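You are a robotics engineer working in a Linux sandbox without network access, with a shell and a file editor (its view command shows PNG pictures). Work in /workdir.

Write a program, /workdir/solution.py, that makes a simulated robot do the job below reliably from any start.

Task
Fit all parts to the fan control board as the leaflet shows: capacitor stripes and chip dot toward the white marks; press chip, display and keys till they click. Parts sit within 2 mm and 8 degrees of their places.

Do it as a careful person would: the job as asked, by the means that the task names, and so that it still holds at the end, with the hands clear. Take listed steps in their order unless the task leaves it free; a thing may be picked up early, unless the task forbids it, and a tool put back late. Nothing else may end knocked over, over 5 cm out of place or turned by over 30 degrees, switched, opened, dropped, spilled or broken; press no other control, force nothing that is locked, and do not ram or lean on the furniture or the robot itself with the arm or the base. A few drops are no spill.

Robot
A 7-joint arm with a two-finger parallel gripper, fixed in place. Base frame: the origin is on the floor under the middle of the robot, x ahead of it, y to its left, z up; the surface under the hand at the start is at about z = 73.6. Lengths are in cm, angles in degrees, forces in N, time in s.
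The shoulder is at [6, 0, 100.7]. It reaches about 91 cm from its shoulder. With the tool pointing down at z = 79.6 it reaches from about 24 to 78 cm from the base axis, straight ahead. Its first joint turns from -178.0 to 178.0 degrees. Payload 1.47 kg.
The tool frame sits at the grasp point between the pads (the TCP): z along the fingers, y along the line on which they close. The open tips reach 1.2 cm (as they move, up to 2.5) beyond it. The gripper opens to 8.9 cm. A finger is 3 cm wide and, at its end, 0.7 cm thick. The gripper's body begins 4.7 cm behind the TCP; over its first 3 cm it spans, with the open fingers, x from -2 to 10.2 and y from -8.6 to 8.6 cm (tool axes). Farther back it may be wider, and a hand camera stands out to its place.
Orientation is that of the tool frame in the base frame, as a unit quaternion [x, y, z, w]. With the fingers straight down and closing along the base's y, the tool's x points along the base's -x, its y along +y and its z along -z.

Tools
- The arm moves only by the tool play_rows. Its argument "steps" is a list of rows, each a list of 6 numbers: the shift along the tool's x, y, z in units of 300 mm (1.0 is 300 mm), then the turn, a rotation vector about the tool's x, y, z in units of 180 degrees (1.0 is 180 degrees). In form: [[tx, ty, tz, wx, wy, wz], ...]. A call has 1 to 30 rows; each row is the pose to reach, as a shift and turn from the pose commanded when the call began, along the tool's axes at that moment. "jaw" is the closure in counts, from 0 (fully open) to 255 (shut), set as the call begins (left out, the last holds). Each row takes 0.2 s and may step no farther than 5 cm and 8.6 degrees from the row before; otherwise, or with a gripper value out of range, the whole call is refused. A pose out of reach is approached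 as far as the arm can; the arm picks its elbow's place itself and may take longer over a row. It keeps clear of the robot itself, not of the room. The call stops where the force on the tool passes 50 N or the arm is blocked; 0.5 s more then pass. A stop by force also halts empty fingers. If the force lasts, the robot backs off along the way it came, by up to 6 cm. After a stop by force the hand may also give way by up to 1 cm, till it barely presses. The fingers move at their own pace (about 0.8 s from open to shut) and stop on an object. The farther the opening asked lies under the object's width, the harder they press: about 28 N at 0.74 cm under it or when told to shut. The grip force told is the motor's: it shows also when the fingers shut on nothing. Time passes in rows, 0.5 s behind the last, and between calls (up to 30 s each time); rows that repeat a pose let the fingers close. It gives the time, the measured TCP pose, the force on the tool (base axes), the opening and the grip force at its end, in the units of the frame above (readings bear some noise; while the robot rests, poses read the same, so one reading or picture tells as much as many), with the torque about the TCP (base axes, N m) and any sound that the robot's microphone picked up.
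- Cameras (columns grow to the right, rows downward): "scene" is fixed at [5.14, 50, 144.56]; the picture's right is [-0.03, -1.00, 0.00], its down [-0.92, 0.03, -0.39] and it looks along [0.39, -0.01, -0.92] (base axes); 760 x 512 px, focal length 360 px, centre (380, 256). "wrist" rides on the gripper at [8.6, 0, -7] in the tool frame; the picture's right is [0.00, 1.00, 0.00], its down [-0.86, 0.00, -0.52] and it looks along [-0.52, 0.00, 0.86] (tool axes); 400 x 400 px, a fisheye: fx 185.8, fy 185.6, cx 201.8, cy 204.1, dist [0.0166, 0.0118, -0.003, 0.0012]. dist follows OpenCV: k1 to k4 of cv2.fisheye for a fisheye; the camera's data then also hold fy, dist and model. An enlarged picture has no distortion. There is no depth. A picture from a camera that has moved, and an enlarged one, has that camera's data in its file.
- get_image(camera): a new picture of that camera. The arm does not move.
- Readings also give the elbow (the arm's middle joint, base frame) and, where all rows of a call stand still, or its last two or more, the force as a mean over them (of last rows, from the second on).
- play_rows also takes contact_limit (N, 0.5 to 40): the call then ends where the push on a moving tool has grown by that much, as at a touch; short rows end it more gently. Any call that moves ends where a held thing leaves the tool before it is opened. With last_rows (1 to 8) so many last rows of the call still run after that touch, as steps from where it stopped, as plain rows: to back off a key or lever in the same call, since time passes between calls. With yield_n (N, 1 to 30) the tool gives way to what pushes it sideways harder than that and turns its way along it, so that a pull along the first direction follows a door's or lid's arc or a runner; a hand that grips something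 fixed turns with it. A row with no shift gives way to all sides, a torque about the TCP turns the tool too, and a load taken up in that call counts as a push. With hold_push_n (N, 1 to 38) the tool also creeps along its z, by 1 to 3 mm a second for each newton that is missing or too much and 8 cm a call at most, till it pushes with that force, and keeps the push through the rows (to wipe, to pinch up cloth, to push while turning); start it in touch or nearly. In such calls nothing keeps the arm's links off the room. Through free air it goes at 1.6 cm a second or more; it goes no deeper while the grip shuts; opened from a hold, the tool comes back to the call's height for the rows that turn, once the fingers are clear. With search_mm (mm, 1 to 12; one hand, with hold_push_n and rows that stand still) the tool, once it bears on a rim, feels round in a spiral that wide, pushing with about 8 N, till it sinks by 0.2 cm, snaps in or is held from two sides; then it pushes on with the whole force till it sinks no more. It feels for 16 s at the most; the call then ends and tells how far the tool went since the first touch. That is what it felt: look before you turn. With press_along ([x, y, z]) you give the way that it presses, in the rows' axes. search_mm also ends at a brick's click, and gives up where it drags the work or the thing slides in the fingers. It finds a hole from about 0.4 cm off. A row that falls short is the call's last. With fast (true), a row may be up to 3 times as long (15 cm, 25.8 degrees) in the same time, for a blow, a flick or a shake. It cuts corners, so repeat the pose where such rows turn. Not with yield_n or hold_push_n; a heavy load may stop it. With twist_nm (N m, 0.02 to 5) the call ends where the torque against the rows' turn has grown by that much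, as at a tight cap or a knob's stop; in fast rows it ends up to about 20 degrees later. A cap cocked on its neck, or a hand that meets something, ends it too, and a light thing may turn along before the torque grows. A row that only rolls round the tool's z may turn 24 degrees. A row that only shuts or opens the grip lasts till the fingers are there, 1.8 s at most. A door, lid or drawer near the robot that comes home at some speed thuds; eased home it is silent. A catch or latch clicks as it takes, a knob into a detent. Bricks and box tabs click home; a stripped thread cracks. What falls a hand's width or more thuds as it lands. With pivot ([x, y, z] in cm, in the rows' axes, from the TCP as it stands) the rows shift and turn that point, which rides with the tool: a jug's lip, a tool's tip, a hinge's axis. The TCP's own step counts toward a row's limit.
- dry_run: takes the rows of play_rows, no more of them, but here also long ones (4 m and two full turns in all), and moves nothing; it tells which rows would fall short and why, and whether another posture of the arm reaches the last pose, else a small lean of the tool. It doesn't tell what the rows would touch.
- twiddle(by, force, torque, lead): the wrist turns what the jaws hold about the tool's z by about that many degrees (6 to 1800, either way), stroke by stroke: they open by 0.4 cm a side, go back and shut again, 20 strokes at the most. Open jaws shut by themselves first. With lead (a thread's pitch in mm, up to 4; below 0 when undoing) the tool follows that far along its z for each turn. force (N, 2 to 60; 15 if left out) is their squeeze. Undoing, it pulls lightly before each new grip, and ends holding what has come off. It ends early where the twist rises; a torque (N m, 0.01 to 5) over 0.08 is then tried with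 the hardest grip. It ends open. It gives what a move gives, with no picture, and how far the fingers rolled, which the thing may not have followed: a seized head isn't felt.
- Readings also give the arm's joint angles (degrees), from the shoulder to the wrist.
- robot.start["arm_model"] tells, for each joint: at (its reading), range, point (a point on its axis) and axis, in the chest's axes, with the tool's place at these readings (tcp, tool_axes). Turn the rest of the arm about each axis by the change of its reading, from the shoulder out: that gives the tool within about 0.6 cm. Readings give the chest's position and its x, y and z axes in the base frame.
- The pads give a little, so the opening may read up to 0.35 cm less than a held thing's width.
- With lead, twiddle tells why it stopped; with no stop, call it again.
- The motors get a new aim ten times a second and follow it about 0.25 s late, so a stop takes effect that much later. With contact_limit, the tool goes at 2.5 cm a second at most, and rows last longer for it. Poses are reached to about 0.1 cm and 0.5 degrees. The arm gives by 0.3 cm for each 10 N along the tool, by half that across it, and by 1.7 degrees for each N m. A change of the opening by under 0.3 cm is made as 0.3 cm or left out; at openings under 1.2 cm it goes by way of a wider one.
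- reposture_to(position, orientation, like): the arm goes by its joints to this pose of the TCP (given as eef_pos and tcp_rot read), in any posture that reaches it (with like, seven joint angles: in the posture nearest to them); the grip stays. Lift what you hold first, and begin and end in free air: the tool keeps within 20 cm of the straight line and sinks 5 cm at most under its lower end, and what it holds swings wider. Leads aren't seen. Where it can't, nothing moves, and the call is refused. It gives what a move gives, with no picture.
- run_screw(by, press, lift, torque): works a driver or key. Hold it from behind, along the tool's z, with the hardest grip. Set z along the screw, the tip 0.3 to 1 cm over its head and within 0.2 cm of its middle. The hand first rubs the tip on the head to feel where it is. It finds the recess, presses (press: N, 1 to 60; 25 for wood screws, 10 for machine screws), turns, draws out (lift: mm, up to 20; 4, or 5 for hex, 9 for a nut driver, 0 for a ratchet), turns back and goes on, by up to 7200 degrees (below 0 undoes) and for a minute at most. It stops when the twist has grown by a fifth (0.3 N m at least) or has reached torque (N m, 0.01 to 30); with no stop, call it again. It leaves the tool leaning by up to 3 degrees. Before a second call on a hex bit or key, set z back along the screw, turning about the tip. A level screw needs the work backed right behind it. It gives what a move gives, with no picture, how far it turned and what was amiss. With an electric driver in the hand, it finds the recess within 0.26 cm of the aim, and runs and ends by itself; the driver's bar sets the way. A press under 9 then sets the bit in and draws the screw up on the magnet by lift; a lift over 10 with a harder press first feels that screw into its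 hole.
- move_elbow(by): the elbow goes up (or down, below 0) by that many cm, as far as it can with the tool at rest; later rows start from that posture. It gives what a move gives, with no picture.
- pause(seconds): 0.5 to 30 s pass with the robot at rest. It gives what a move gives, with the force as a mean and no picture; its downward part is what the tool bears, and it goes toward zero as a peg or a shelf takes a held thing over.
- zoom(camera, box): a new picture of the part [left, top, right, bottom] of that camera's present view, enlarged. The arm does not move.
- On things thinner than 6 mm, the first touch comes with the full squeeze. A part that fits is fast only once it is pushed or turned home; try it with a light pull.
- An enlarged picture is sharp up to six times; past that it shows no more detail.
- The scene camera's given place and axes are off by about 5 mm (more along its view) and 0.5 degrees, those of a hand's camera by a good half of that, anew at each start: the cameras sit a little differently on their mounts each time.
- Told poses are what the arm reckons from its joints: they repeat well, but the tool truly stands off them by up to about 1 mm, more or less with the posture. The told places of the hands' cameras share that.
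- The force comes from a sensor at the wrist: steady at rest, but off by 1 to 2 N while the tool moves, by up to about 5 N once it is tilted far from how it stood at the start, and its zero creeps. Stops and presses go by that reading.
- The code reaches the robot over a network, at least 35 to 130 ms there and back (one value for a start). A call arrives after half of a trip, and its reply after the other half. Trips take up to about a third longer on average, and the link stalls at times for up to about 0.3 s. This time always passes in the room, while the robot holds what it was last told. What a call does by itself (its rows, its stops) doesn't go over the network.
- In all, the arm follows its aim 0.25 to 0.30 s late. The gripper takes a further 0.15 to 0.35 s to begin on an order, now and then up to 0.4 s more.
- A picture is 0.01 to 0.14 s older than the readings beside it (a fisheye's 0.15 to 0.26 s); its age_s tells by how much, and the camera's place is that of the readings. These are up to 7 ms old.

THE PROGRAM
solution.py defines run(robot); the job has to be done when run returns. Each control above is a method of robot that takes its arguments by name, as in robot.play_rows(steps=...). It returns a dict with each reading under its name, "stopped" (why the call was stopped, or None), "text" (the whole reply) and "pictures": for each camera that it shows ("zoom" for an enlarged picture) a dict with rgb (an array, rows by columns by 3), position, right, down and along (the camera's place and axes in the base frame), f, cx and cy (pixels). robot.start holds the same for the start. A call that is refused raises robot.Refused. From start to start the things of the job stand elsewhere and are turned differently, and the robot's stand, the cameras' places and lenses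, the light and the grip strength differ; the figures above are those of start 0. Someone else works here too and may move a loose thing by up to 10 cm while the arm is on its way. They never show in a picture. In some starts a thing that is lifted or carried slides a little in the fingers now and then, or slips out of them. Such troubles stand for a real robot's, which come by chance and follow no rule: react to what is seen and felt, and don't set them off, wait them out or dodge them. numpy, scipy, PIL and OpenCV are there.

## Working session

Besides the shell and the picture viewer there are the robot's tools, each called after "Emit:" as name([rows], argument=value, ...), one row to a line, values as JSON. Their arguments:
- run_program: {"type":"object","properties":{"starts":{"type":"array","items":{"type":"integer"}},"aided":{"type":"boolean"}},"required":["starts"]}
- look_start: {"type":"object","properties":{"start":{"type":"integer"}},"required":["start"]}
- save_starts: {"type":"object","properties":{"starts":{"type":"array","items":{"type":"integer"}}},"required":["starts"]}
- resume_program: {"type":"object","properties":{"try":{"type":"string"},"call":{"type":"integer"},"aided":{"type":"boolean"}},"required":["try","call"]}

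Start 0 reads:
clock: 0.0
eef_pos: [10.39, 35.27, 107.13]
tcp_rot: [0.0, 1.0, 0.002, 0.0]
wrist_force: [0.0, 0.0, 0.0]
moment: [0.0, 0.0, 0.0]
width: 8.88
grip_force: 0.1
joint angles: [82.4, -24.1, 0.4, 123.2, 0.2, 80.7, -97.2]
elbow: [5.0, -7.1, 129.59]
chest position: [0.01, -0.01, 100.7]
chest axes: [[1.0, -0.0003, 0.0], [0.0003, 1.0, 0.0], [0.0, 0.0, 1.0]]
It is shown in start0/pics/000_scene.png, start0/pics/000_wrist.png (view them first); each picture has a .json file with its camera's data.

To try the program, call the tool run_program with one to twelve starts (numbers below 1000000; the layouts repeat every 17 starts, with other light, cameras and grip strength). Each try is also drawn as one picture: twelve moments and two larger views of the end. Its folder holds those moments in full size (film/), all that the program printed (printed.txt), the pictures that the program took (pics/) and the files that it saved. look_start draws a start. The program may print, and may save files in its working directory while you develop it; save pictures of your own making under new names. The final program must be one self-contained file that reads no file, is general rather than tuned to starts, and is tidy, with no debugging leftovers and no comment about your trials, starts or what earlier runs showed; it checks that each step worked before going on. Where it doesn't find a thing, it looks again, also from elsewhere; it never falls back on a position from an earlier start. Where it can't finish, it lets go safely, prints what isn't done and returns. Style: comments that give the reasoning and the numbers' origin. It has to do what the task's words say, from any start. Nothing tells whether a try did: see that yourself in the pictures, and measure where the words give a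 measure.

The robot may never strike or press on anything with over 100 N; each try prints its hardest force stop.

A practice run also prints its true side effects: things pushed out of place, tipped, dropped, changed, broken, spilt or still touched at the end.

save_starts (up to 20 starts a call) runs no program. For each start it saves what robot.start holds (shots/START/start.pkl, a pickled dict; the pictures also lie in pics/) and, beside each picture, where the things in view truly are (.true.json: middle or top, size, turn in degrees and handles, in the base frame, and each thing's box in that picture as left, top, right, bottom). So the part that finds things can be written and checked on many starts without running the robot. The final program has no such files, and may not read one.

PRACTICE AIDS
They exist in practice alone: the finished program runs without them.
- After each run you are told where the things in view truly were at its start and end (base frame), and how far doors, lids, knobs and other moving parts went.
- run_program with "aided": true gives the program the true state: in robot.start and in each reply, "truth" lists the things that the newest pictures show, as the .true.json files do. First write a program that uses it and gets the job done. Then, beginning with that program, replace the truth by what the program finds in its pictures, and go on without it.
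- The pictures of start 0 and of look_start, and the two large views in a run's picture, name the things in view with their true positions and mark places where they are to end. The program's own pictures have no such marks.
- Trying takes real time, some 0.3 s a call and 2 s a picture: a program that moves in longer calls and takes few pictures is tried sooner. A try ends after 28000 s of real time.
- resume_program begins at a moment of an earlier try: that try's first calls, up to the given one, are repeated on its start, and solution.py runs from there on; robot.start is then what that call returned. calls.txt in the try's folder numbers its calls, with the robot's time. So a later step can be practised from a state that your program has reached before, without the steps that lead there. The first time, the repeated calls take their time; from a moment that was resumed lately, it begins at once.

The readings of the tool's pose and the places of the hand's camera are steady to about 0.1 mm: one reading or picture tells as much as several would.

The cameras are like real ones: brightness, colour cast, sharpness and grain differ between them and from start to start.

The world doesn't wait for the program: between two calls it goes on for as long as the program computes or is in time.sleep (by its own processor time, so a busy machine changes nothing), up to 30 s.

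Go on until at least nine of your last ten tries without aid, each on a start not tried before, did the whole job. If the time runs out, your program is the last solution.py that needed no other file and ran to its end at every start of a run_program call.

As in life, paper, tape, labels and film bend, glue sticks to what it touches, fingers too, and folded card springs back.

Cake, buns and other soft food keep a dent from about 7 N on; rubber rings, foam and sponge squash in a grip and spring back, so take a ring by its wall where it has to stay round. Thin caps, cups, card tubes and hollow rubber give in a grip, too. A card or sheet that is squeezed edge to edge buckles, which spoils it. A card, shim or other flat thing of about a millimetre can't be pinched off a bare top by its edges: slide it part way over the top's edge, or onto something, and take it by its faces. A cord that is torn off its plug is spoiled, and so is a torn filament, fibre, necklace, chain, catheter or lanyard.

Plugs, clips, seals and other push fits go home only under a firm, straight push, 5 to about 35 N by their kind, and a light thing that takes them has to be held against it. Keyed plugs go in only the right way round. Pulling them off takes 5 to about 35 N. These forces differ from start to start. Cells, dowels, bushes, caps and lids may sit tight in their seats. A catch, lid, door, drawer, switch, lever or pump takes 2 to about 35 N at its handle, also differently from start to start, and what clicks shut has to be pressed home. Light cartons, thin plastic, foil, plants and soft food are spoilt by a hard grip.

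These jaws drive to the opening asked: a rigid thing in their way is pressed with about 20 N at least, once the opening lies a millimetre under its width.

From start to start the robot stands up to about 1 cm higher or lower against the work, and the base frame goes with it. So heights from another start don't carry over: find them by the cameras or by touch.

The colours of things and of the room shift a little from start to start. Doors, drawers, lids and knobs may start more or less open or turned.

```bash
cd /workdir; ls -laR . | head -50; cat start0/pics/*.json; nproc; free -g; python3 -c "import cv2, scipy, numpy; print(cv2.__version__, scipy.__version__, numpy.__version__)"
```

```text
.:
total 16
drwxr-xr-x  4 agent agent 4096 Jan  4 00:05 .
drwxr-xr-x 22 root  root  4096 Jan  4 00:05 ..
drwxr-xr-x  2 agent agent 4096 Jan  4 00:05 pics
drwxr-xr-x  3 agent agent 4096 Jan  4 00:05 start0

./pics:
total 8
drwxr-xr-x 2 agent agent 4096 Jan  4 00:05 .
drwxr-xr-x 4 agent agent 4096 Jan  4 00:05 ..

./start0:
total 12
drwxr-xr-x 3 agent agent 4096 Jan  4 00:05 .
drwxr-xr-x 4 agent agent 4096 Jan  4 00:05 ..
drwxr-xr-x 2 agent agent 4096 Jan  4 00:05 pics

./start0/pics:
total 856
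drwxr-xr-x 2 agent agent   4096 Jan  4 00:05 .
drwxr-xr-x 3 agent agent   4096 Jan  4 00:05 ..
-rw-r--r-- 1 agent agent    195 Jan  1  1970 000_scene.json
-rw-r--r-- 1 agent agent 595842 Jan  1  1970 000_scene.png
-rw-r--r-- 1 agent agent    266 Jan  1  1970 000_wrist.json
-rw-r--r-- 1 agent agent 262068 Jan  1  1970 000_wrist.png
{"position": [5.14, 50.0, 144.56], "right": [-0.0319, -0.9995, 0.0], "down": [-0.9209, 0.0294, -0.3887], "along": [0.3885, -0.0124, -0.9214], "f": 359.6, "cx": 380.0, "cy": 256.0, "age_s": 0.107}{"position": [1.78, 35.23, 114.16], "right": [-0.0008, 1.0, 0.0025], "down": [0.8557, -0.0007, 0.5174], "along": [0.5174, 0.0026, -0.8557], "f": 185.8, "cx": 201.8, "cy": 204.1, "fy": 185.6, "dist": [0.0166, 0.0118, -0.003, 0.0012], "model": "fisheye", "age_s": 0.2}2
               total        used        free      shared  buff/cache   available
Mem:               3           0           3           0           0           3
Swap:              0           0           0
4.12.0 1.16.1 2.3.5
```

View /workdir/start0/pics/000_scene.png

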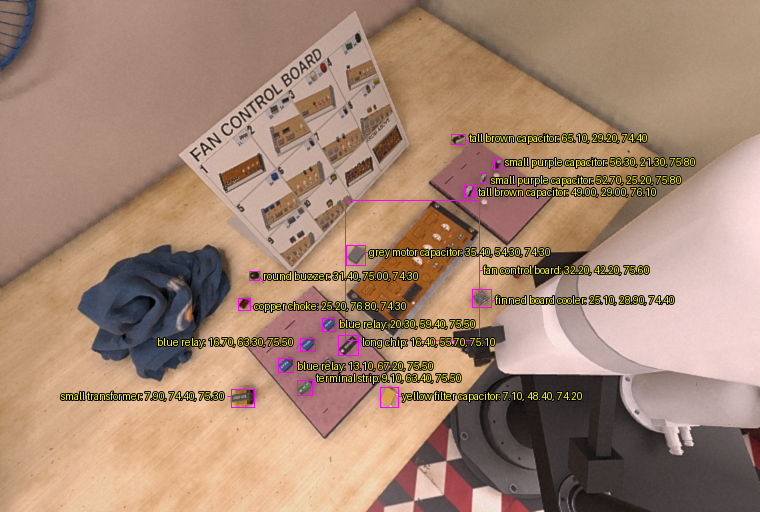

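View /workdir/start0/pics/000_wrist.png

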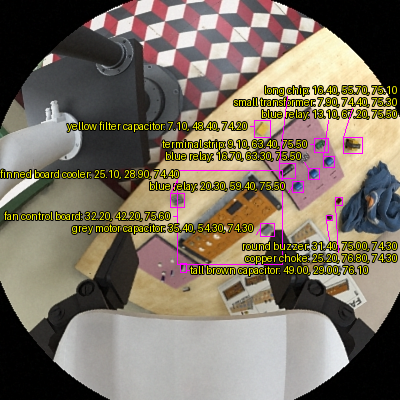

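Emit:
save_starts(starts=[0,1,2,3,4,5,6,7,8,9,10,11,12,13,14,15,16])

```text
shots/0: start.pkl, pics/000_scene.true.json, pics/000_wrist.true.json
shots/1: start.pkl, pics/000_scene.true.json, pics/000_wrist.true.json
shots/2: start.pkl, pics/000_scene.true.json, pics/000_wrist.true.json
shots/3: start.pkl, pics/000_scene.true.json, pics/000_wrist.true.json
shots/4: start.pkl, pics/000_scene.true.json, pics/000_wrist.true.json
shots/5: start.pkl, pics/000_scene.true.json, pics/000_wrist.true.json
shots/6: start.pkl, pics/000_scene.true.json, pics/000_wrist.true.json
shots/7: start.pkl, pics/000_scene.true.json, pics/000_wrist.true.json
shots/8: start.pkl, pics/000_scene.true.json, pics/000_wrist.true.json
shots/9: start.pkl, pics/000_scene.true.json, pics/000_wrist.true.json
shots/10: start.pkl, pics/000_scene.true.json, pics/000_wrist.true.json
shots/11: start.pkl, pics/000_scene.true.json, pics/000_wrist.true.json
shots/12: start.pkl, pics/000_scene.true.json, pics/000_wrist.true.json
shots/13: start.pkl, pics/000_scene.true.json, pics/000_wrist.true.json
shots/14: start.pkl, pics/000_scene.true.json, pics/000_wrist.true.json
shots/15: start.pkl, pics/000_scene.true.json, pics/000_wrist.true.json
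shots/16: start.pkl, pics/000_scene.true.json, pics/000_wrist.true.json
```

```bash
cd /workdir; ls -R shots | head -30; cat shots/0/pics/*scene*.true.json
```

```text
shots:
0
1
10
11
12
13
14
15
16
2
3
4
5
6
7
8
9

shots/0:
pics
start.pkl

shots/0/pics:
000_scene.json
000_scene.png
000_scene.true.json
000_wrist.json
000_wrist.png
000_wrist.true.json
{"time_s": 0.0, "things": [{"name": "fan control board", "centre": [32.2, 42.2, 75.6], "size": [28.4, 13.2, 4.0], "yaw": -42.0, "tilt": 0, "foot_top_z": [73.6, 77.6], "box": [345, 200, 479, 340]}, {"name": "round buzzer", "centre": [31.4, 75.0, 74.3], "size": [1.7, 1.7, 1.7], "yaw": 57.0, "tilt": 31, "foot_top_z": [73.2, 75.5], "box": [249, 271, 259, 280]}, {"name": "terminal strip", "centre": [9.1, 63.4, 75.5], "size": [2.4, 1.2, 2.0], "yaw": -47.0, "tilt": 0, "foot_top_z": [74.5, 76.5], "box": [297, 380, 312, 395]}, {"name": "blue relay", "centre": [13.1, 67.2, 75.5], "size": [1.9, 1.6, 2.0], "yaw": -47.0, "tilt": 0, "foot_top_z": [74.5, 76.6], "box": [278, 358, 293, 372]}, {"name": "blue relay", "centre": [16.7, 63.3, 75.5], "size": [1.9, 1.6, 2.0], "yaw": -47.0, "tilt": 0, "foot_top_z": [74.5, 76.6], "box": [300, 338, 315, 351]}, {"name": "blue relay", "centre": [20.3, 59.4, 75.5], "size": [1.9, 1.6, 2.0], "yaw": -47.0, "tilt": 0, "foot_top_z": [74.5, 76.6], "box": [322, 318, 335, 331]}, {"name": "small purple capacitor", "centre": [52.7, 25.2, 75.8], "size": [1.3, 1.3, 2.5], "yaw": 133.0, "tilt": 0, "foot_top_z": [74.5, 77.0], "box": [479, 173, 487, 182]}, {"name": "small purple capacitor", "centre": [56.3, 21.3, 75.8], "size": [1.3, 1.3, 2.5], "yaw": -47.0, "tilt": 0, "foot_top_z": [74.5, 77.0], "box": [494, 159, 501, 169]}, {"name": "tall brown capacitor", "centre": [65.1, 29.2, 74.4], "size": [1.6, 1.6, 3.1], "yaw":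 -155.0, "tilt": 90, "foot_top_z": [73.5, 75.3], "box": [451, 134, 465, 144]}, {"name": "tall brown capacitor", "centre": [49.0, 29.0, 76.1], "size": [1.6, 1.6, 3.1], "yaw": 133.0, "tilt": 0, "foot_top_z": [74.5, 77.6], "box": [464, 185, 474, 197]}, {"name": "yellow filter capacitor", "centre": [7.1, 48.4, 74.2], "size": [2.6, 1.1, 2.4], "yaw": 148.0, "tilt": 90, "foot_top_z": [73.6, 74.7], "box": [380, 387, 398, 407]}, {"name": "copper choke", "centre": [25.2, 76.8, 74.3], "size": [1.5, 1.5, 2.4], "yaw": -120.0, "tilt": 90, "foot_top_z": [73.5, 75.2], "box": [238, 298, 250, 310]}, {"name": "finned board cooler", "centre": [25.1, 28.9, 74.4], "size": [2.3, 1.6, 3.0], "yaw": 30.0, "tilt": 90, "foot_top_z": [73.6, 75.2], "box": [472, 289, 491, 307]}, {"name": "grey motor capacitor", "centre": [35.4, 54.3, 74.3], "size": [3.2, 1.4, 2.9], "yaw": 142.0, "tilt": 90, "foot_top_z": [73.6, 75.0], "box": [346, 245, 365, 265]}, {"name": "small transformer", "centre": [7.9, 74.4, 75.3], "size": [3.2, 2.6, 3.3], "yaw": -84.0, "tilt": 0, "foot_top_z": [73.6, 76.9], "box": [231, 389, 254, 407]}, {"name": "long chip", "centre": [16.4, 55.7, 75.1], "size": [3.7, 1.6, 0.9], "yaw": -47.0, "tilt": 0, "foot_top_z": [74.6, 75.5], "box": [338, 335, 358, 355]}]}
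```

```bash
cd /workdir; cat > summ.py <<'E'
import json,pickle,sys
for s in range(17):
    st=pickle.load(open(f'shots/{s}/start.pkl','rb'))
    print('==',s,st['eef_pos'],st['tcp_rot'],st['pictures']['scene']['position'])
    T=json.load(open(f'shots/{s}/pics/000_scene.true.json'))
    for t in T['things']:
        print('  ',t['name'],t['centre'],t['size'],t['yaw'],t['tilt'],t['foot_top_z'],{k:v for k,v in t.items() if k not in('name','centre','size','yaw','tilt','foot_top_z','box')} or '')
E
python3 summ.py; python3 -c "
import pickle
st=pickle.load(open('shots/0/start.pkl','rb'))
for k,v in st.items():
    if k!='pictures': print(k,v)
print({k:v for k,v in st['pictures']['wrist'].items() if k!='rgb'})
"
```

```text
== 0 [10.39, 35.27, 107.13] [0.0, 1.0, 0.002, 0.0] [  5.14  50.   144.56]
   fan control board [32.2, 42.2, 75.6] [28.4, 13.2, 4.0] -42.0 0 [73.6, 77.6] 
   round buzzer [31.4, 75.0, 74.3] [1.7, 1.7, 1.7] 57.0 31 [73.2, 75.5] 
   terminal strip [9.1, 63.4, 75.5] [2.4, 1.2, 2.0] -47.0 0 [74.5, 76.5] 
   blue relay [13.1, 67.2, 75.5] [1.9, 1.6, 2.0] -47.0 0 [74.5, 76.6] 
   blue relay [16.7, 63.3, 75.5] [1.9, 1.6, 2.0] -47.0 0 [74.5, 76.6] 
   blue relay [20.3, 59.4, 75.5] [1.9, 1.6, 2.0] -47.0 0 [74.5, 76.6] 
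   small purple capacitor [52.7, 25.2, 75.8] [1.3, 1.3, 2.5] 133.0 0 [74.5, 77.0] 
   small purple capacitor [56.3, 21.3, 75.8] [1.3, 1.3, 2.5] -47.0 0 [74.5, 77.0] 
   tall brown capacitor [65.1, 29.2, 74.4] [1.6, 1.6, 3.1] -155.0 90 [73.5, 75.3] 
   tall brown capacitor [49.0, 29.0, 76.1] [1.6, 1.6, 3.1] 133.0 0 [74.5, 77.6] 
   yellow filter capacitor [7.1, 48.4, 74.2] [2.6, 1.1, 2.4] 148.0 90 [73.6, 74.7] 
   copper choke [25.2, 76.8, 74.3] [1.5, 1.5, 2.4] -120.0 90 [73.5, 75.2] 
   finned board cooler [25.1, 28.9, 74.4] [2.3, 1.6, 3.0] 30.0 90 [73.6, 75.2] 
   grey motor capacitor [35.4, 54.3, 74.3] [3.2, 1.4, 2.9] 142.0 90 [73.6, 75.0] 
   small transformer [7.9, 74.4, 75.3] [3.2, 2.6, 3.3] -84.0 0 [73.6, 76.9] 
   long chip [16.4, 55.7, 75.1] [3.7, 1.6, 0.9] -47.0 0 [74.6, 75.5] 
== 1 [6.84, 45.83, 106.94] [0.0, 1.0, 0.0, 0.0] [ 39.87  64.95 145.94]
   fan control board [35.9, 45.8, 77.0] [28.4, 13.2, 4.0] -45.0 0 [75.0, 79.0] 
   round buzzer [25.9, 76.7, 75.7] [1.7, 1.7, 1.7] 140.0 31 [74.6, 76.9] 
   terminal strip [10.7, 65.9, 76.9] [2.4, 1.2, 2.0] -43.0 0 [75.9, 77.9] 
   blue relay [14.4, 69.8, 76.9] [1.9, 1.6, 2.0] -43.0 0 [75.9, 77.9] 
   blue relay [18.3, 66.2, 76.9] [1.9, 1.6, 2.0] -43.0 0 [75.9, 77.9] 
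   blue relay [22.1, 62.6, 76.9] [1.9, 1.6, 2.0] -43.0 0 [75.9, 77.9] 
   small purple capacitor [56.7, 30.6, 77.1] [1.3, 1.3, 2.5] 137.0 0 [75.9, 78.4] 
   small purple capacitor [60.6, 27.0, 77.1] [1.3, 1.3, 2.5] -43.0 0 [75.9, 78.4] 
   tall brown capacitor [33.7, 30.9, 75.8] [1.6, 1.6, 3.1] -14.0 90 [74.7, 76.9] 
   tall brown capacitor [52.8, 34.2, 77.4] [1.6, 1.6, 3.1] 137.0 0 [75.9, 79.0] 
   yellow filter capacitor [-1.9, 62.2, 75.5] [2.6, 1.1, 2.4] 1.0 90 [75.0, 76.1] 
   copper choke [32.0, 65.8, 75.7] [1.5, 1.5, 2.4] -131.0 90 [74.8, 76.7] 
   finned board cooler [26.9, 25.2, 75.8] [2.3, 1.6, 3.0] 154.0 90 [75.0, 76.6] 
   grey motor capacitor [49.6, 48.3, 75.7] [3.2, 1.4, 2.9] -113.0 90 [75.0, 76.4] 
   small transformer [4.3, 70.7, 76.6] [3.2, 2.6, 3.3] 164.0 0 [75.0, 78.3] 
   long chip [18.5, 58.6, 76.4] [3.7, 1.6, 0.9] -43.0 0 [76.0, 76.9] 
== 2 [42.48, -18.33, 107.26] [0.0, 1.0, 0.0, 0.0] [  5.24  49.88 144.49]
   fan control board [50.9, 11.1, 75.4] [28.4, 13.2, 4.0] -80.0 0 [73.4, 77.4] 
   round buzzer [55.7, 50.9, 74.2] [1.7, 1.7, 1.7] -30.0 31 [73.0, 75.4] 
   terminal strip [45.5, 42.7, 75.3] [2.4, 1.2, 2.0] -87.0 0 [74.3, 76.3] 
   blue relay [50.9, 43.0, 75.4] [1.9, 1.6, 2.0] -87.0 0 [74.3, 76.4] 
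   blue relay [51.2, 37.7, 75.4] [1.9, 1.6, 2.0] -87.0 0 [74.3, 76.4] 
   blue relay [51.5, 32.4, 75.4] [1.9, 1.6, 2.0] -87.0 0 [74.3, 76.4] 
   small purple capacitor [54.0, -14.6, 75.6] [1.3, 1.3, 2.5] 93.0 0 [74.3, 76.8] 
   tall brown capacitor [74.0, -16.5, 74.3] [1.6, 1.6, 3.1] -13.0 90 [73.1, 75.4] 
   tall brown capacitor [53.7, -9.3, 75.9] [1.6, 1.6, 3.1] 93.0 0 [74.3, 77.4] 
   yellow filter capacitor [33.8, 47.1, 74.0] [2.6, 1.1, 2.4] 116.0 90 [73.4, 74.5] 
   copper choke [53.3, 56.7, 74.2] [1.5, 1.5, 2.4] 15.0 90 [73.4, 75.0] 
   finned board cooler [33.2, -11.4, 74.2] [2.3, 1.6, 3.0] -113.0 90 [73.4, 75.0] 
   grey motor capacitor [65.4, -32.2, 74.1] [3.2, 1.4, 2.9] -49.0 90 [73.4, 74.8] 
   small transformer [45.7, 51.3, 75.1] [3.2, 2.6, 3.3] 76.0 0 [73.4, 76.7] 
   long chip [46.1, 32.1, 74.9] [3.7, 1.6, 0.9] -87.0 0 [74.4, 75.3] 
   two-digit display [45.8, 37.4, 75.1] [2.5, 1.9, 1.3] -87.0 0 [74.4, 75.7] 
== 3 [14.51, 35.43, 100.26] [0.0, 1.0, 0.0, 0.0] [  5.07  49.94 128.01]
   fan control board [44.7, 44.4, 75.1] [28.4, 13.2, 4.0] -56.0 0 [73.1, 77.1] 
   round buzzer [12.1, 75.9, 73.8] [1.7, 1.7, 1.7] 120.0 31 [72.7, 75.0] 
   terminal strip [20.0, 63.8, 75.0] [2.4, 1.2, 2.0] -49.0 0 [74.0, 76.0] 
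   blue relay [24.0, 67.4, 75.0] [1.9, 1.6, 2.0] -49.0 0 [74.0, 76.0] 
   blue relay [27.5, 63.4, 75.0] [1.9, 1.6, 2.0] -49.0 0 [74.0, 76.0] 
   blue relay [31.0, 59.4, 75.0] [1.9, 1.6, 2.0] -49.0 0 [74.0, 76.0] 
   small purple capacitor [62.1, 24.0, 75.2] [1.3, 1.3, 2.5] 131.0 0 [74.0, 76.5] 
   small purple capacitor [65.6, 20.0, 75.2] [1.3, 1.3, 2.5] -49.0 0 [74.0, 76.5] 
   tall brown capacitor [46.4, 23.7, 73.9] [1.6, 1.6, 3.1] -137.0 90 [72.9, 74.8] 
   tall brown capacitor [58.6, 28.0, 75.5] [1.6, 1.6, 3.1] 131.0 0 [74.0, 77.1] 
   yellow filter capacitor [35.2, 74.0, 73.6] [2.6, 1.1, 2.4] 93.0 90 [73.1, 74.2] 
   copper choke [42.8, 76.5, 73.8] [1.5, 1.5, 2.4] -121.0 90 [73.1, 74.6] 
   finned board cooler [41.9, 24.3, 73.9] [2.3, 1.6, 3.0] 98.0 90 [73.1, 74.7] 
   grey motor capacitor [65.2, 11.8, 73.8] [3.2, 1.4, 2.9] 74.0 90 [73.1, 74.5] 
   small transformer [20.7, 47.2, 74.7] [3.2, 2.6, 3.3] -54.0 0 [73.1, 76.4] 
   long chip [27.0, 55.8, 74.5] [3.7, 1.6, 0.9] -49.0 0 [74.1, 75.0] 
== 4 [46.04, 4.52, 101.66] [0.0, 1.0, 0.0, 0.001] [  5.16  64.87 145.1 ]
   fan control board [43.6, 29.4, 76.1] [28.4, 13.2, 4.0] 60.0 0 [74.1, 78.1] 
   round buzzer [34.7, 65.7, 74.8] [1.7, 1.7, 1.7] -73.0 31 [73.7, 76.0] 
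   terminal strip [45.8, 61.2, 76.0] [2.4, 1.2, 2.0] -95.0 0 [75.0, 77.0] 
   blue relay [51.2, 60.7, 76.0] [1.9, 1.6, 2.0] -95.0 0 [75.0, 77.1] 
   blue relay [50.8, 55.4, 76.0] [1.9, 1.6, 2.0] -95.0 0 [75.0, 77.1] 
   blue relay [50.3, 50.2, 76.0] [1.9, 1.6, 2.0] -95.0 0 [75.0, 77.1] 
   small purple capacitor [46.2, 3.2, 76.3] [1.3, 1.3, 2.5] 85.0 0 [75.0, 77.5] 
   small purple capacitor [45.8, -2.0, 76.3] [1.3, 1.3, 2.5] -95.0 0 [75.0, 77.5] 
   tall brown capacitor [73.8, 4.0, 74.9] [1.6, 1.6, 3.1] -124.0 90 [73.8, 76.0] 
   tall brown capacitor [46.7, 8.5, 76.6] [1.6, 1.6, 3.1] 85.0 0 [75.0, 78.1] 
   yellow filter capacitor [56.7, 64.9, 75.3] [2.6, 1.1, 2.4] -169.0 180 [74.1, 76.5] 
   copper choke [53.1, 68.9, 74.9] [1.5, 1.5, 2.4] -125.0 90 [73.9, 75.8] 
   finned board cooler [27.0, 27.0, 74.9] [2.3, 1.6, 3.0] 121.0 90 [74.1, 75.7] 
   grey motor capacitor [47.6, -13.2, 74.8] [3.2, 1.4, 2.9] -171.0 90 [74.1, 75.5] 
   small transformer [37.3, 74.8, 75.8] [3.2, 2.6, 3.3] 70.0 0 [74.1, 77.4] 
   long chip [44.9, 50.6, 75.6] [3.7, 1.6, 0.9] -95.0 0 [75.1, 76.0] 
== 5 [3.93, 47.25, 101.12] [0.0, 1.0, 0.0, 0.0] [ 39.87  49.97 144.77]
   fan control board [35.6, 41.3, 75.8] [28.4, 13.2, 4.0] -48.0 0 [73.8, 77.8] 
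   round buzzer [18.2, 67.1, 75.7] [1.7, 1.7, 1.7] -166.0 0 [74.8, 76.5] 
   terminal strip [9.7, 59.6, 75.7] [2.4, 1.2, 2.0] -42.0 0 [74.7, 76.7] 
   blue relay [13.3, 63.7, 75.8] [1.9, 1.6, 2.0] -42.0 0 [74.7, 76.8] 
   blue relay [17.2, 60.2, 75.8] [1.9, 1.6, 2.0] -42.0 0 [74.7, 76.8] 
   blue relay [21.2, 56.7, 75.8] [1.9, 1.6, 2.0] -42.0 0 [74.7, 76.8] 
   small purple capacitor [56.5, 25.4, 76.0] [1.3, 1.3, 2.5] 138.0 0 [74.7, 77.2] 
   small purple capacitor [60.5, 21.9, 76.0] [1.3, 1.3, 2.5] -42.0 0 [74.7, 77.2] 
   tall brown capacitor [31.9, 26.0, 74.6] [1.6, 1.6, 3.1] -82.0 90 [73.7, 75.6] 
   tall brown capacitor [52.5, 29.0, 76.3] [1.6, 1.6, 3.1] 138.0 0 [74.7, 77.8] 
   yellow filter capacitor [6.6, 73.9, 74.4] [2.6, 1.1, 2.4] -104.0 90 [73.8, 74.9] 
   copper choke [8.6, 44.8, 74.6] [1.5, 1.5, 2.4] 39.0 90 [73.6, 75.6] 
   finned board cooler [69.7, 21.4, 74.6] [2.3, 1.6, 3.0] -31.0 90 [73.8, 75.4] 
   grey motor capacitor [50.5, 0.4, 74.5] [3.2, 1.4, 2.9] 74.0 90 [73.8, 75.2] 
   small transformer [-1.9, 61.6, 75.5] [3.2, 2.6, 3.3] 76.0 0 [73.8, 77.1] 
   long chip [17.6, 52.6, 75.3] [3.7, 1.6, 0.9] -42.0 0 [74.8, 75.7] 
== 6 [46.22, 2.6, 99.02] [0.0, 1.0, 0.0, 0.0] [ 40.08 -49.77 128.45]
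   fan control board [44.7, -0.6, 75.4] [28.4, 13.2, 4.0] -97.0 0 [73.4, 77.4] 
   round buzzer [33.3, 16.8, 74.2] [1.7, 1.7, 1.7] -148.0 31 [73.0, 75.3] 
   terminal strip [43.9, 30.0, 75.3] [2.4, 1.2, 2.0] -94.0 0 [74.3, 76.3] 
   blue relay [49.2, 29.6, 75.4] [1.9, 1.6, 2.0] -94.0 0 [74.3, 76.4] 
   blue relay [48.9, 24.3, 75.4] [1.9, 1.6, 2.0] -94.0 0 [74.3, 76.4] 
   blue relay [48.5, 19.0, 75.4] [1.9, 1.6, 2.0] -94.0 0 [74.3, 76.4] 
   small purple capacitor [45.1, -27.9, 75.6] [1.3, 1.3, 2.5] 86.0 0 [74.3, 76.8] 
   small purple capacitor [44.7, -33.2, 75.6] [1.3, 1.3, 2.5] -94.0 0 [74.3, 76.8] 
   tall brown capacitor [54.4, -36.7, 74.2] [1.6, 1.6, 3.1] -98.0 90 [73.3, 75.2] 
   tall brown capacitor [45.5, -22.7, 75.9] [1.6, 1.6, 3.1] 86.0 0 [74.3, 77.4] 
   yellow filter capacitor [56.3, 12.1, 74.0] [2.6, 1.1, 2.4] -72.0 90 [73.4, 74.5] 
   copper choke [30.1, 28.7, 74.2] [1.5, 1.5, 2.4] 106.0 90 [73.2, 75.2] 
   finned board cooler [65.4, -33.2, 74.2] [2.3, 1.6, 3.0] 149.0 90 [73.4, 75.0] 
   grey motor capacitor [32.5, -1.6, 74.1] [3.2, 1.4, 2.9] -61.0 90 [73.4, 74.8] 
   small transformer [27.7, 20.1, 75.1] [3.2, 2.6, 3.3] 69.0 0 [73.4, 76.7] 
   long chip [43.1, 19.4, 74.9] [3.7, 1.6, 0.9] -94.0 0 [74.4, 75.3] 
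== 7 [25.96, 45.54, 109.84] [0.0, 1.0, 0.001, 0.0] [ 39.93  64.96 145.59]
   fan control board [44.5, 37.4, 76.7] [28.4, 13.2, 4.0] -50.0 0 [74.7, 78.7] 
   round buzzer [7.7, 52.7, 75.4] [1.7, 1.7, 1.7] -126.0 31 [74.2, 76.6] 
   terminal strip [19.9, 56.6, 76.6] [2.4, 1.2, 2.0] -48.0 0 [75.6, 77.6] 
   blue relay [24.0, 60.2, 76.6] [1.9, 1.6, 2.0] -48.0 0 [75.6, 77.6] 
   blue relay [27.5, 56.2, 76.6] [1.9, 1.6, 2.0] -48.0 0 [75.6, 77.6] 
   blue relay [31.0, 52.3, 76.6] [1.9, 1.6, 2.0] -48.0 0 [75.6, 77.6] 
   small purple capacitor [62.3, 17.0, 76.8] [1.3, 1.3, 2.5] 132.0 0 [75.6, 78.1] 
   small purple capacitor [65.8, 13.1, 76.8] [1.3, 1.3, 2.5] -48.0 0 [75.6, 78.1] 
   tall brown capacitor [38.5, 13.5, 75.5] [1.6, 1.6, 3.1] 110.0 90 [74.4, 76.5] 
   tall brown capacitor [58.8, 21.0, 77.1] [1.6, 1.6, 3.1] 132.0 0 [75.6, 78.7] 
   yellow filter capacitor [12.9, 59.6, 75.2] [2.6, 1.1, 2.4] 111.0 90 [74.7, 75.8] 
   copper choke [38.7, 67.5, 75.4] [1.5, 1.5, 2.4] -142.0 90 [74.5, 76.3] 
   finned board cooler [71.4, 23.0, 75.5] [2.3, 1.6, 3.0] 130.0 90 [74.7, 76.3] 
   grey motor capacitor [83.6, 27.9, 75.4] [3.2, 1.4, 2.9] -107.0 90 [74.7, 76.1] 
   small transformer [14.6, 44.5, 76.3] [3.2, 2.6, 3.3] -22.0 0 [74.7, 78.0] 
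   long chip [27.0, 48.7, 76.1] [3.7, 1.6, 0.9] -48.0 0 [75.7, 76.6] 
== 8 [36.01, 39.42, 108.48] [0.0, 1.0, -0.001, 0.0] [  5.19  50.   128.84]
   fan control board [41.0, 47.7, 75.9] [28.4, 13.2, 4.0] -40.0 0 [73.9, 77.9] 
   round buzzer [4.2, 65.2, 74.6] [1.7, 1.7, 1.7] 154.0 31 [73.4, 75.8] 
   terminal strip [15.2, 65.9, 75.8] [2.4, 1.2, 2.0] -40.0 0 [74.8, 76.8] 
   blue relay [18.6, 70.0, 75.8] [1.9, 1.6, 2.0] -40.0 0 [74.8, 76.8] 
   blue relay [22.7, 66.6, 75.8] [1.9, 1.6, 2.0] -40.0 0 [74.8, 76.8] 
   blue relay [26.8, 63.2, 75.8] [1.9, 1.6, 2.0] -40.0 0 [74.8, 76.8] 
   small purple capacitor [62.8, 32.9, 76.0] [1.3, 1.3, 2.5] 140.0 0 [74.8, 77.3] 
   small purple capacitor [66.9, 29.5, 76.0] [1.3, 1.3, 2.5] -40.0 0 [74.8, 77.3] 
   tall brown capacitor [31.3, 26.7, 74.7] [1.6, 1.6, 3.1] 180.0 90 [73.5, 75.8] 
   tall brown capacitor [58.8, 36.3, 76.3] [1.6, 1.6, 3.1] 140.0 0 [74.8, 77.9] 
   yellow filter capacitor [24.3, 52.2, 74.4] [2.6, 1.1, 2.4] 170.0 90 [73.9, 75.0] 
   copper choke [14.2, 74.1, 74.6] [1.5, 1.5, 2.4] -122.0 90 [73.7, 75.5] 
   finned board cooler [45.7, 24.0, 74.7] [2.3, 1.6, 3.0] -31.0 90 [73.9, 75.5] 
   grey motor capacitor [42.3, 65.5, 74.6] [3.2, 1.4, 2.9] -41.0 90 [73.9, 75.3] 
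   small transformer [27.1, 79.9, 75.5] [3.2, 2.6, 3.3] -68.0 0 [73.9, 77.2] 
   long chip [23.3, 59.1, 75.3] [3.7, 1.6, 0.9] -40.0 0 [74.9, 75.8] 
== 9 [43.11, 18.58, 106.27] [0.0, 1.0, 0.002, 0.0] [  5.21  64.78 128.17]
   fan control board [40.6, 5.9, 75.1] [28.4, 13.2, 4.0] -9.0 0 [73.1, 77.1] 
   round buzzer [34.8, 48.3, 73.8] [1.7, 1.7, 1.7] -86.0 31 [72.7, 75.0] 
   terminal strip [40.9, 35.4, 75.0] [2.4, 1.2, 2.0] -89.0 0 [74.0, 76.0] 
   blue relay [46.3, 35.5, 75.0] [1.9, 1.6, 2.0] -89.0 0 [74.0, 76.0] 
   blue relay [46.4, 30.2, 75.0] [1.9, 1.6, 2.0] -89.0 0 [74.0, 76.0] 
   blue relay [46.5, 24.9, 75.0] [1.9, 1.6, 2.0] -89.0 0 [74.0, 76.0] 
   small purple capacitor [47.4, -22.2, 75.2] [1.3, 1.3, 2.5] 91.0 0 [74.0, 76.5] 
   small purple capacitor [47.5, -27.5, 75.2] [1.3, 1.3, 2.5] -89.0 0 [74.0, 76.5] 
   tall brown capacitor [31.1, -37.5, 73.9] [1.6, 1.6, 3.1] 45.0 90 [73.0, 74.7] 
   tall brown capacitor [47.3, -16.9, 75.5] [1.6, 1.6, 3.1] 91.0 0 [74.0, 77.1] 
   yellow filter capacitor [44.9, 46.4, 73.6] [2.6, 1.1, 2.4] -61.0 90 [73.1, 74.2] 
   copper choke [36.9, 39.9, 73.8] [1.5, 1.5, 2.4] -14.0 90 [72.8, 74.9] 
   finned board cooler [40.8, -36.7, 73.9] [2.3, 1.6, 3.0] -150.0 90 [73.1, 74.7] 
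   grey motor capacitor [59.1, -19.1, 73.8] [3.2, 1.4, 2.9] -47.0 90 [73.1, 74.5] 
   small transformer [57.0, 44.8, 74.7] [3.2, 2.6, 3.3] -145.0 0 [73.1, 76.4] 
   long chip [41.1, 24.8, 74.5] [3.7, 1.6, 0.9] -89.0 0 [74.1, 75.0] 
== 10 [45.69, 7.33, 99.13] [-0.001, 1.0, -0.002, 0.0] [  5.18  64.95 144.9 ]
   fan control board [37.2, 45.8, 75.9] [28.4, 13.2, 4.0] -46.0 0 [73.9, 77.9] 
   round buzzer [1.5, 71.4, 74.7] [1.7, 1.7, 1.7] -166.0 31 [73.5, 75.8] 
   terminal strip [12.2, 65.9, 75.8] [2.4, 1.2, 2.0] -45.0 0 [74.8, 76.8] 
   blue relay [16.0, 69.7, 75.9] [1.9, 1.6, 2.0] -45.0 0 [74.8, 76.9] 
   blue relay [19.7, 65.9, 75.9] [1.9, 1.6, 2.0] -45.0 0 [74.8, 76.9] 
   blue relay [23.4, 62.1, 75.9] [1.9, 1.6, 2.0] -45.0 0 [74.8, 76.9] 
   small purple capacitor [55.2, 30.0, 76.1] [1.3, 1.3, 2.5] -79.0 0 [74.8, 77.3] 
   small purple capacitor [60.3, 24.8, 76.1] [1.3, 1.3, 2.5] -45.0 0 [74.8, 77.3] 
   tall brown capacitor [38.9, 26.2, 74.7] [1.6, 1.6, 3.1] -96.0 90 [73.7, 75.7] 
   tall brown capacitor [52.8, 32.4, 76.4] [1.6, 1.6, 3.1] 135.0 0 [74.8, 77.9] 
   yellow filter capacitor [24.4, 81.3, 74.5] [2.6, 1.1, 2.4] 50.0 90 [73.9, 75.0] 
   copper choke [14.6, 76.8, 74.7] [1.5, 1.5, 2.4] -174.0 90 [73.9, 75.5] 
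   finned board cooler [63.1, 11.9, 74.7] [2.3, 1.6, 3.0] 121.0 90 [73.9, 75.5] 
   grey motor capacitor [44.4, 13.6, 74.6] [3.2, 1.4, 2.9] -149.0 90 [73.9, 75.3] 
   small transformer [8.4, 52.5, 75.6] [3.2, 2.6, 3.3] -125.0 0 [73.9, 77.2] 
   long chip [19.6, 58.3, 75.4] [3.7, 1.6, 0.9] -45.0 0 [74.9, 75.8] 
== 11 [17.9, 47.62, 109.7] [0.0, 1.0, 0.0, 0.0] [ 39.88  64.81 129.1 ]
   fan control board [39.4, 49.1, 76.1] [28.4, 13.2, 4.0] -45.0 0 [74.1, 78.1] 
   round buzzer [23.6, 76.8, 75.8] [1.7, 1.7, 1.7] -135.0 0 [75.0, 76.7] 
   terminal strip [15.3, 69.5, 76.0] [2.4, 1.2, 2.0] -45.0 0 [75.0, 77.0] 
   blue relay [19.1, 73.3, 76.0] [1.9, 1.6, 2.0] -45.0 0 [75.0, 77.0] 
   blue relay [22.8, 69.5, 76.0] [1.9, 1.6, 2.0] -45.0 0 [75.0, 77.0] 
   blue relay [26.6, 65.8, 76.0] [1.9, 1.6, 2.0] -45.0 0 [75.0, 77.0] 
   small purple capacitor [59.8, 32.4, 76.2] [1.3, 1.3, 2.5] 135.0 0 [75.0, 77.5] 
   small purple capacitor [63.6, 28.7, 76.2] [1.3, 1.3, 2.5] -45.0 0 [75.0, 77.5] 
   tall brown capacitor [54.7, 41.2, 74.9] [1.6, 1.6, 3.1] 40.0 90 [73.9, 75.9] 
   tall brown capacitor [56.1, 36.2, 76.5] [1.6, 1.6, 3.1] 135.0 0 [75.0, 78.1] 
   yellow filter capacitor [6.2, 78.4, 74.6] [2.6, 1.1, 2.4] 106.0 90 [74.1, 75.2] 
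   copper choke [34.4, 66.0, 74.9] [1.5, 1.5, 2.4] 83.0 90 [74.0, 75.7] 
   finned board cooler [37.7, 26.3, 74.9] [2.3, 1.6, 3.0] -58.0 90 [74.1, 75.7] 
   grey motor capacitor [44.0, 32.6, 74.8] [3.2, 1.4, 2.9] -46.0 90 [74.1, 75.5] 
   small transformer [2.2, 72.2, 75.7] [3.2, 2.6, 3.3] 17.0 0 [74.1, 77.4] 
   long chip [22.8, 62.0, 75.5] [3.7, 1.6, 0.9] -45.0 0 [75.1, 76.0] 
== 12 [44.6, 12.4, 103.0] [0.0, 1.0, 0.0, 0.0] [  5.1   49.78 129.22]
   fan control board [52.6, 8.4, 76.2] [28.4, 13.2, 4.0] -96.0 0 [74.2, 78.2] 
   round buzzer [56.6, 43.3, 75.9] [1.7, 1.7, 1.7] 112.0 4 [75.0, 76.9] 
   terminal strip [45.9, 39.7, 76.1] [2.4, 1.2, 2.0] -87.0 0 [75.1, 77.1] 
   blue relay [51.3, 39.9, 76.1] [1.9, 1.6, 2.0] -87.0 0 [75.1, 77.1] 
   blue relay [51.6, 34.7, 76.1] [1.9, 1.6, 2.0] -87.0 0 [75.1, 77.1] 
   blue relay [51.9, 29.4, 76.1] [1.9, 1.6, 2.0] -87.0 0 [75.1, 77.1] 
   small purple capacitor [54.2, -17.7, 76.3] [1.3, 1.3, 2.5] 93.0 0 [75.1, 77.6] 
   small purple capacitor [54.5, -23.0, 76.3] [1.3, 1.3, 2.5] -87.0 0 [75.1, 77.6] 
   tall brown capacitor [54.9, -30.6, 75.0] [1.6, 1.6, 3.1] -28.0 90 [74.0, 76.1] 
   tall brown capacitor [54.0, -12.4, 76.6] [1.6, 1.6, 3.1] 93.0 0 [75.1, 78.2] 
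   yellow filter capacitor [57.3, 29.0, 76.4] [2.6, 1.1, 2.4] 25.0 0 [75.2, 77.6] 
   copper choke [51.6, 48.0, 75.0] [1.5, 1.5, 2.4] 86.0 90 [73.9, 76.0] 
   finned board cooler [70.8, -21.1, 75.0] [2.3, 1.6, 3.0] -28.0 90 [74.2, 75.8] 
   grey motor capacitor [45.9, -32.1, 74.9] [3.2, 1.4, 2.9] 148.0 90 [74.2, 75.6] 
   small transformer [64.0, 39.5, 75.8] [3.2, 2.6, 3.3] -152.0 0 [74.2, 77.5] 
   long chip [46.5, 29.1, 75.6] [3.7, 1.6, 0.9] -87.0 0 [75.2, 76.1] 
== 13 [44.56, -29.43, 102.6] [0.0, 1.0, 0.0, 0.001] [ 39.92  64.8  145.84]
   fan control board [47.1, 2.3, 76.9] [28.4, 13.2, 4.0] -104.0 0 [74.9, 78.9] 
   round buzzer [38.4, 42.8, 75.6] [1.7, 1.7, 1.7] -99.0 31 [74.4, 76.8] 
   terminal strip [42.5, 34.5, 76.8] [2.4, 1.2, 2.0] -92.0 0 [75.8, 77.8] 
   blue relay [47.9, 34.3, 76.8] [1.9, 1.6, 2.0] -92.0 0 [75.8, 77.8] 
   blue relay [47.8, 29.0, 76.8] [1.9, 1.6, 2.0] -92.0 0 [75.8, 77.8] 
   blue relay [47.6, 23.7, 76.8] [1.9, 1.6, 2.0] -92.0 0 [75.8, 77.8] 
   small purple capacitor [46.1, -21.5, 77.0] [1.3, 1.3, 2.5] -58.0 0 [75.8, 78.3] 
   small purple capacitor [45.9, -28.7, 77.0] [1.3, 1.3, 2.5] -92.0 0 [75.8, 78.3] 
   tall brown capacitor [39.0, -33.4, 75.7] [1.6, 1.6, 3.1] -3.0 90 [74.6, 76.7] 
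   tall brown capacitor [46.2, -18.1, 77.3] [1.6, 1.6, 3.1] 88.0 0 [75.8, 78.9] 
   yellow filter capacitor [60.3, 34.5, 75.4] [2.6, 1.1, 2.4] -74.0 90 [74.9, 76.0] 
   copper choke [43.0, 42.4, 75.6] [1.5, 1.5, 2.4] 86.0 90 [74.7, 76.6] 
   finned board cooler [51.2, -35.8, 75.7] [2.3, 1.6, 3.0] -30.0 90 [74.9, 76.5] 
   grey motor capacitor [31.6, -2.9, 75.6] [3.2, 1.4, 2.9] -19.0 90 [74.9, 76.3] 
   small transformer [55.3, 43.1, 76.5] [3.2, 2.6, 3.3] -16.0 0 [74.9, 78.2] 
   long chip [42.2, 23.9, 76.3] [3.7, 1.6, 0.9] -92.0 0 [75.9, 76.8] 
== 14 [42.14, -32.78, 106.44] [0.001, 1.0, 0.0, 0.0] [ 22.17  49.83 129.55]
   fan control board [44.4, 9.7, 76.5] [28.4, 13.2, 4.0] 2.0 0 [74.5, 78.5] 
   round buzzer [52.2, 49.5, 75.3] [1.7, 1.7, 1.7] -141.0 31 [74.1, 76.4] 
   terminal strip [45.6, 39.1, 76.4] [2.4, 1.2, 2.0] -91.0 0 [75.4, 77.4] 
   blue relay [51.0, 39.1, 76.5] [1.9, 1.6, 2.0] -91.0 0 [75.4, 77.5] 
   blue relay [50.9, 33.8, 76.5] [1.9, 1.6, 2.0] -91.0 0 [75.4, 77.5] 
   blue relay [50.9, 28.5, 76.5] [1.9, 1.6, 2.0] -91.0 0 [75.4, 77.5] 
   small purple capacitor [50.2, -18.6, 76.7] [1.3, 1.3, 2.5] 89.0 0 [75.4, 77.9] 
   small purple capacitor [50.1, -23.9, 76.7] [1.3, 1.3, 2.5] -91.0 0 [75.4, 77.9] 
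   tall brown capacitor [36.5, -30.9, 75.3] [1.6, 1.6, 3.1] 20.0 90 [74.3, 76.4] 
   tall brown capacitor [50.3, -13.3, 77.0] [1.6, 1.6, 3.1] 89.0 0 [75.4, 78.5] 
   yellow filter capacitor [35.9, 29.5, 75.2] [2.6, 1.1, 2.4] -90.0 94 [74.5, 75.8] 
   copper choke [47.1, 45.3, 75.3] [1.5, 1.5, 2.4] 84.0 90 [74.3, 76.3] 
   finned board cooler [30.4, -24.0, 75.3] [2.3, 1.6, 3.0] 178.0 90 [74.5, 76.1] 
   grey motor capacitor [45.5, -7.8, 75.2] [3.2, 1.4, 2.9] 160.0 90 [74.5, 75.9] 
   small transformer [34.3, 47.0, 76.2] [3.2, 2.6, 3.3] -63.0 0 [74.5, 77.8] 
   long chip [45.5, 28.5, 76.0] [3.7, 1.6, 0.9] -91.0 0 [75.5, 76.4] 
== 15 [36.28, 28.76, 109.15] [0.0, 1.0, 0.001, 0.001] [  5.2   64.98 145.84]
   fan control board [42.8, 44.1, 76.9] [28.4, 13.2, 4.0] -41.0 0 [74.9, 78.9] 
   round buzzer [32.7, 77.3, 75.6] [1.7, 1.7, 1.7] 55.0 31 [74.4, 76.8] 
   terminal strip [18.7, 63.0, 76.8] [2.4, 1.2, 2.0] -43.0 0 [75.8, 77.8] 
   blue relay [22.4, 66.9, 76.8] [1.9, 1.6, 2.0] -43.0 0 [75.8, 77.8] 
   blue relay [26.2, 63.3, 76.8] [1.9, 1.6, 2.0] -43.0 0 [75.8, 77.8] 
   blue relay [30.1, 59.7, 76.8] [1.9, 1.6, 2.0] -43.0 0 [75.8, 77.8] 
   tall brown capacitor [41.8, 28.0, 75.7] [1.6, 1.6, 3.1] 61.0 90 [74.8, 76.5] 
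   tall brown capacitor [60.9, 31.4, 77.3] [1.6, 1.6, 3.1] 137.0 0 [75.8, 78.9] 
   yellow filter capacitor [8.7, 63.3, 75.4] [2.6, 1.1, 2.4] 93.0 90 [74.9, 76.0] 
   copper choke [29.3, 76.5, 75.6] [1.5, 1.5, 2.4] 145.0 90 [74.7, 76.5] 
   finned board cooler [71.7, 14.4, 75.7] [2.3, 1.6, 3.0] 82.0 90 [74.9, 76.5] 
   grey motor capacitor [79.1, 33.6, 75.6] [3.2, 1.4, 2.9] -136.0 90 [74.9, 76.3] 
   small transformer [17.4, 78.0, 76.5] [3.2, 2.6, 3.3] -34.0 0 [74.9, 78.2] 
   long chip [26.5, 55.8, 76.3] [3.7, 1.6, 0.9] -43.0 0 [75.9, 76.8] 
   two-digit display [22.6, 59.4, 76.5] [2.5, 1.9, 1.3] -43.0 0 [75.9, 77.2] 
   capacitor foam pad [62.9, 25.8, 75.6] [17.2, 22.8, 1.4] -43.0 0 [74.9, 76.3] 
== 16 [39.08, 2.37, 106.46] [0.002, 1.0, 0.0, 0.0] [ 22.17  64.79 145.18]
   fan control board [46.3, 5.5, 76.1] [28.4, 13.2, 4.0] 73.0 0 [74.1, 78.1] 
   round buzzer [35.5, 21.9, 74.9] [1.7, 1.7, 1.7] 39.0 31 [73.7, 76.1] 
   terminal strip [49.5, 37.2, 76.0] [2.4, 1.2, 2.0] -97.0 0 [75.0, 77.0] 
   blue relay [54.9, 36.6, 76.1] [1.9, 1.6, 2.0] -97.0 0 [75.0, 77.1] 
   blue relay [54.3, 31.3, 76.1] [1.9, 1.6, 2.0] -97.0 0 [75.0, 77.1] 
   blue relay [53.7, 26.0, 76.1] [1.9, 1.6, 2.0] -97.0 0 [75.0, 77.1] 
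   small purple capacitor [48.2, -20.7, 76.3] [1.3, 1.3, 2.5] 83.0 0 [75.0, 77.5] 
   small purple capacitor [47.6, -26.0, 76.3] [1.3, 1.3, 2.5] -97.0 0 [75.0, 77.5] 
   tall brown capacitor [32.0, -0.1, 75.0] [1.6, 1.6, 3.1] 176.0 90 [74.0, 75.9] 
   tall brown capacitor [48.8, -15.5, 76.6] [1.6, 1.6, 3.1] 83.0 0 [75.0, 78.1] 
   yellow filter capacitor [38.3, 27.9, 75.0] [2.6, 1.1, 2.4] -157.0 91 [74.1, 75.9] 
   copper choke [58.4, 19.8, 74.9] [1.5, 1.5, 2.4] -1.0 90 [74.1, 75.7] 
   finned board cooler [63.8, -33.6, 74.9] [2.3, 1.6, 3.0] -97.0 90 [74.1, 75.7] 
   grey motor capacitor [43.1, -32.4, 74.8] [3.2, 1.4, 2.9] -153.0 90 [74.1, 75.5] 
   small transformer [48.3, 50.0, 75.8] [3.2, 2.6, 3.3] 129.0 0 [74.1, 77.4] 
   long chip [48.3, 26.7, 75.6] [3.7, 1.6, 0.9] -97.0 0 [75.1, 76.0] 
stopped None
text clock: 0.0
eef_pos: [10.39, 35.27, 107.13]
tcp_rot: [0.0, 1.0, 0.002, 0.0]
wrist_force: [0.0, 0.0, 0.0]
moment: [0.0, 0.0, 0.0]
width: 8.88
grip_force: 0.1
joint angles: [82.4, -24.1, 0.4, 123.2, 0.2, 80.7, -97.2]
elbow: [5.0, -7.1, 129.59]
chest position: [0.01, -0.01, 100.7]
chest axes: [[1.0, -0.0003, 0.0], [0.0003, 1.0, 0.0], [0.0, 0.0, 1.0]]
clock 0.0
eef_pos [10.39, 35.27, 107.13]
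tcp_rot [0.0, 1.0, 0.002, 0.0]
wrist_force [0.0, 0.0, 0.0]
moment [0.0, 0.0, 0.0]
width 8.88
grip_force 0.1
joint angles [82.4, -24.1, 0.4, 123.2, 0.2, 80.7, -97.2]
elbow [5.0, -7.1, 129.59]
chest position [0.01, -0.01, 100.7]
chest axes [[1.0, -0.0003, 0.0], [0.0003, 1.0, 0.0], [0.0, 0.0, 1.0]]
arm_model {'at': [82.43, -24.09, 0.39, 123.24, 0.15, 80.68, -97.24], 'range': [[-175.0, 175.0], [-116.0, 118.0], [-175.0, 175.0], [-3.0, 181.0], [-175.0, 175.0], [-95.0, 178.0], [-175.0, 175.0]], 'point': [[6.0, 0.0, 0.0], [6.0, 0.0, 0.0], [4.42, -11.86, 26.75], [5.02, -7.1, 28.89], [9.41, 27.67, 31.09], [9.41, 27.67, 31.09], [10.37, 35.24, 21.42]], 'axis': [[0.0, 0.0, 1.0], [-0.9913, 0.1317, 0.0], [-0.0538, -0.4046, 0.9129], [-0.9921, 0.1255, -0.0028], [0.1243, 0.9794, -0.1591], [-0.992, 0.1259, -0.0002], [0.0006, 0.0029, -1.0]], 'slides': [False, False, False, False, False, False, False], 'tcp': [10.38, 35.28, 6.44], 'tool_axes': [[-1.0, -0.0001, -0.0006], [-0.0001, 1.0, 0.0029], [0.0006, 0.0029, -1.0]]}
{'position': array([  1.78,  35.23, 114.16]), 'right': array([-8.0e-04,  1.0e+00,  2.5e-03]), 'down': array([ 8.557e-01, -7.000e-04,  5.174e-01]), 'along': array([ 0.5174,  0.0026, -0.8557]), 'f': 185.8, 'cx': 201.8, 'cy': 204.1, 'fy': 185.6, 'dist': array([ 0.0166,  0.0118, -0.003 ,  0.0012]), 'model': 'fisheye', 'age_s': 0.2}
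```

```bash
cd /workdir; mkdir -p v; python3 -c "
from PIL import Image
for n,ss in enumerate([range(0,6),range(6,12),range(12,17)]):
    M=Image.new('RGB',(1520,1536))
    for i,s in enumerate(ss):
        M.paste(Image.open(f'shots/{s}/pics/000_scene.png'),((i%2)*760,(i//2)*512))
    M.save(f'v/m{n}.jpg',quality=90)
"
```

```text
(no output)
```

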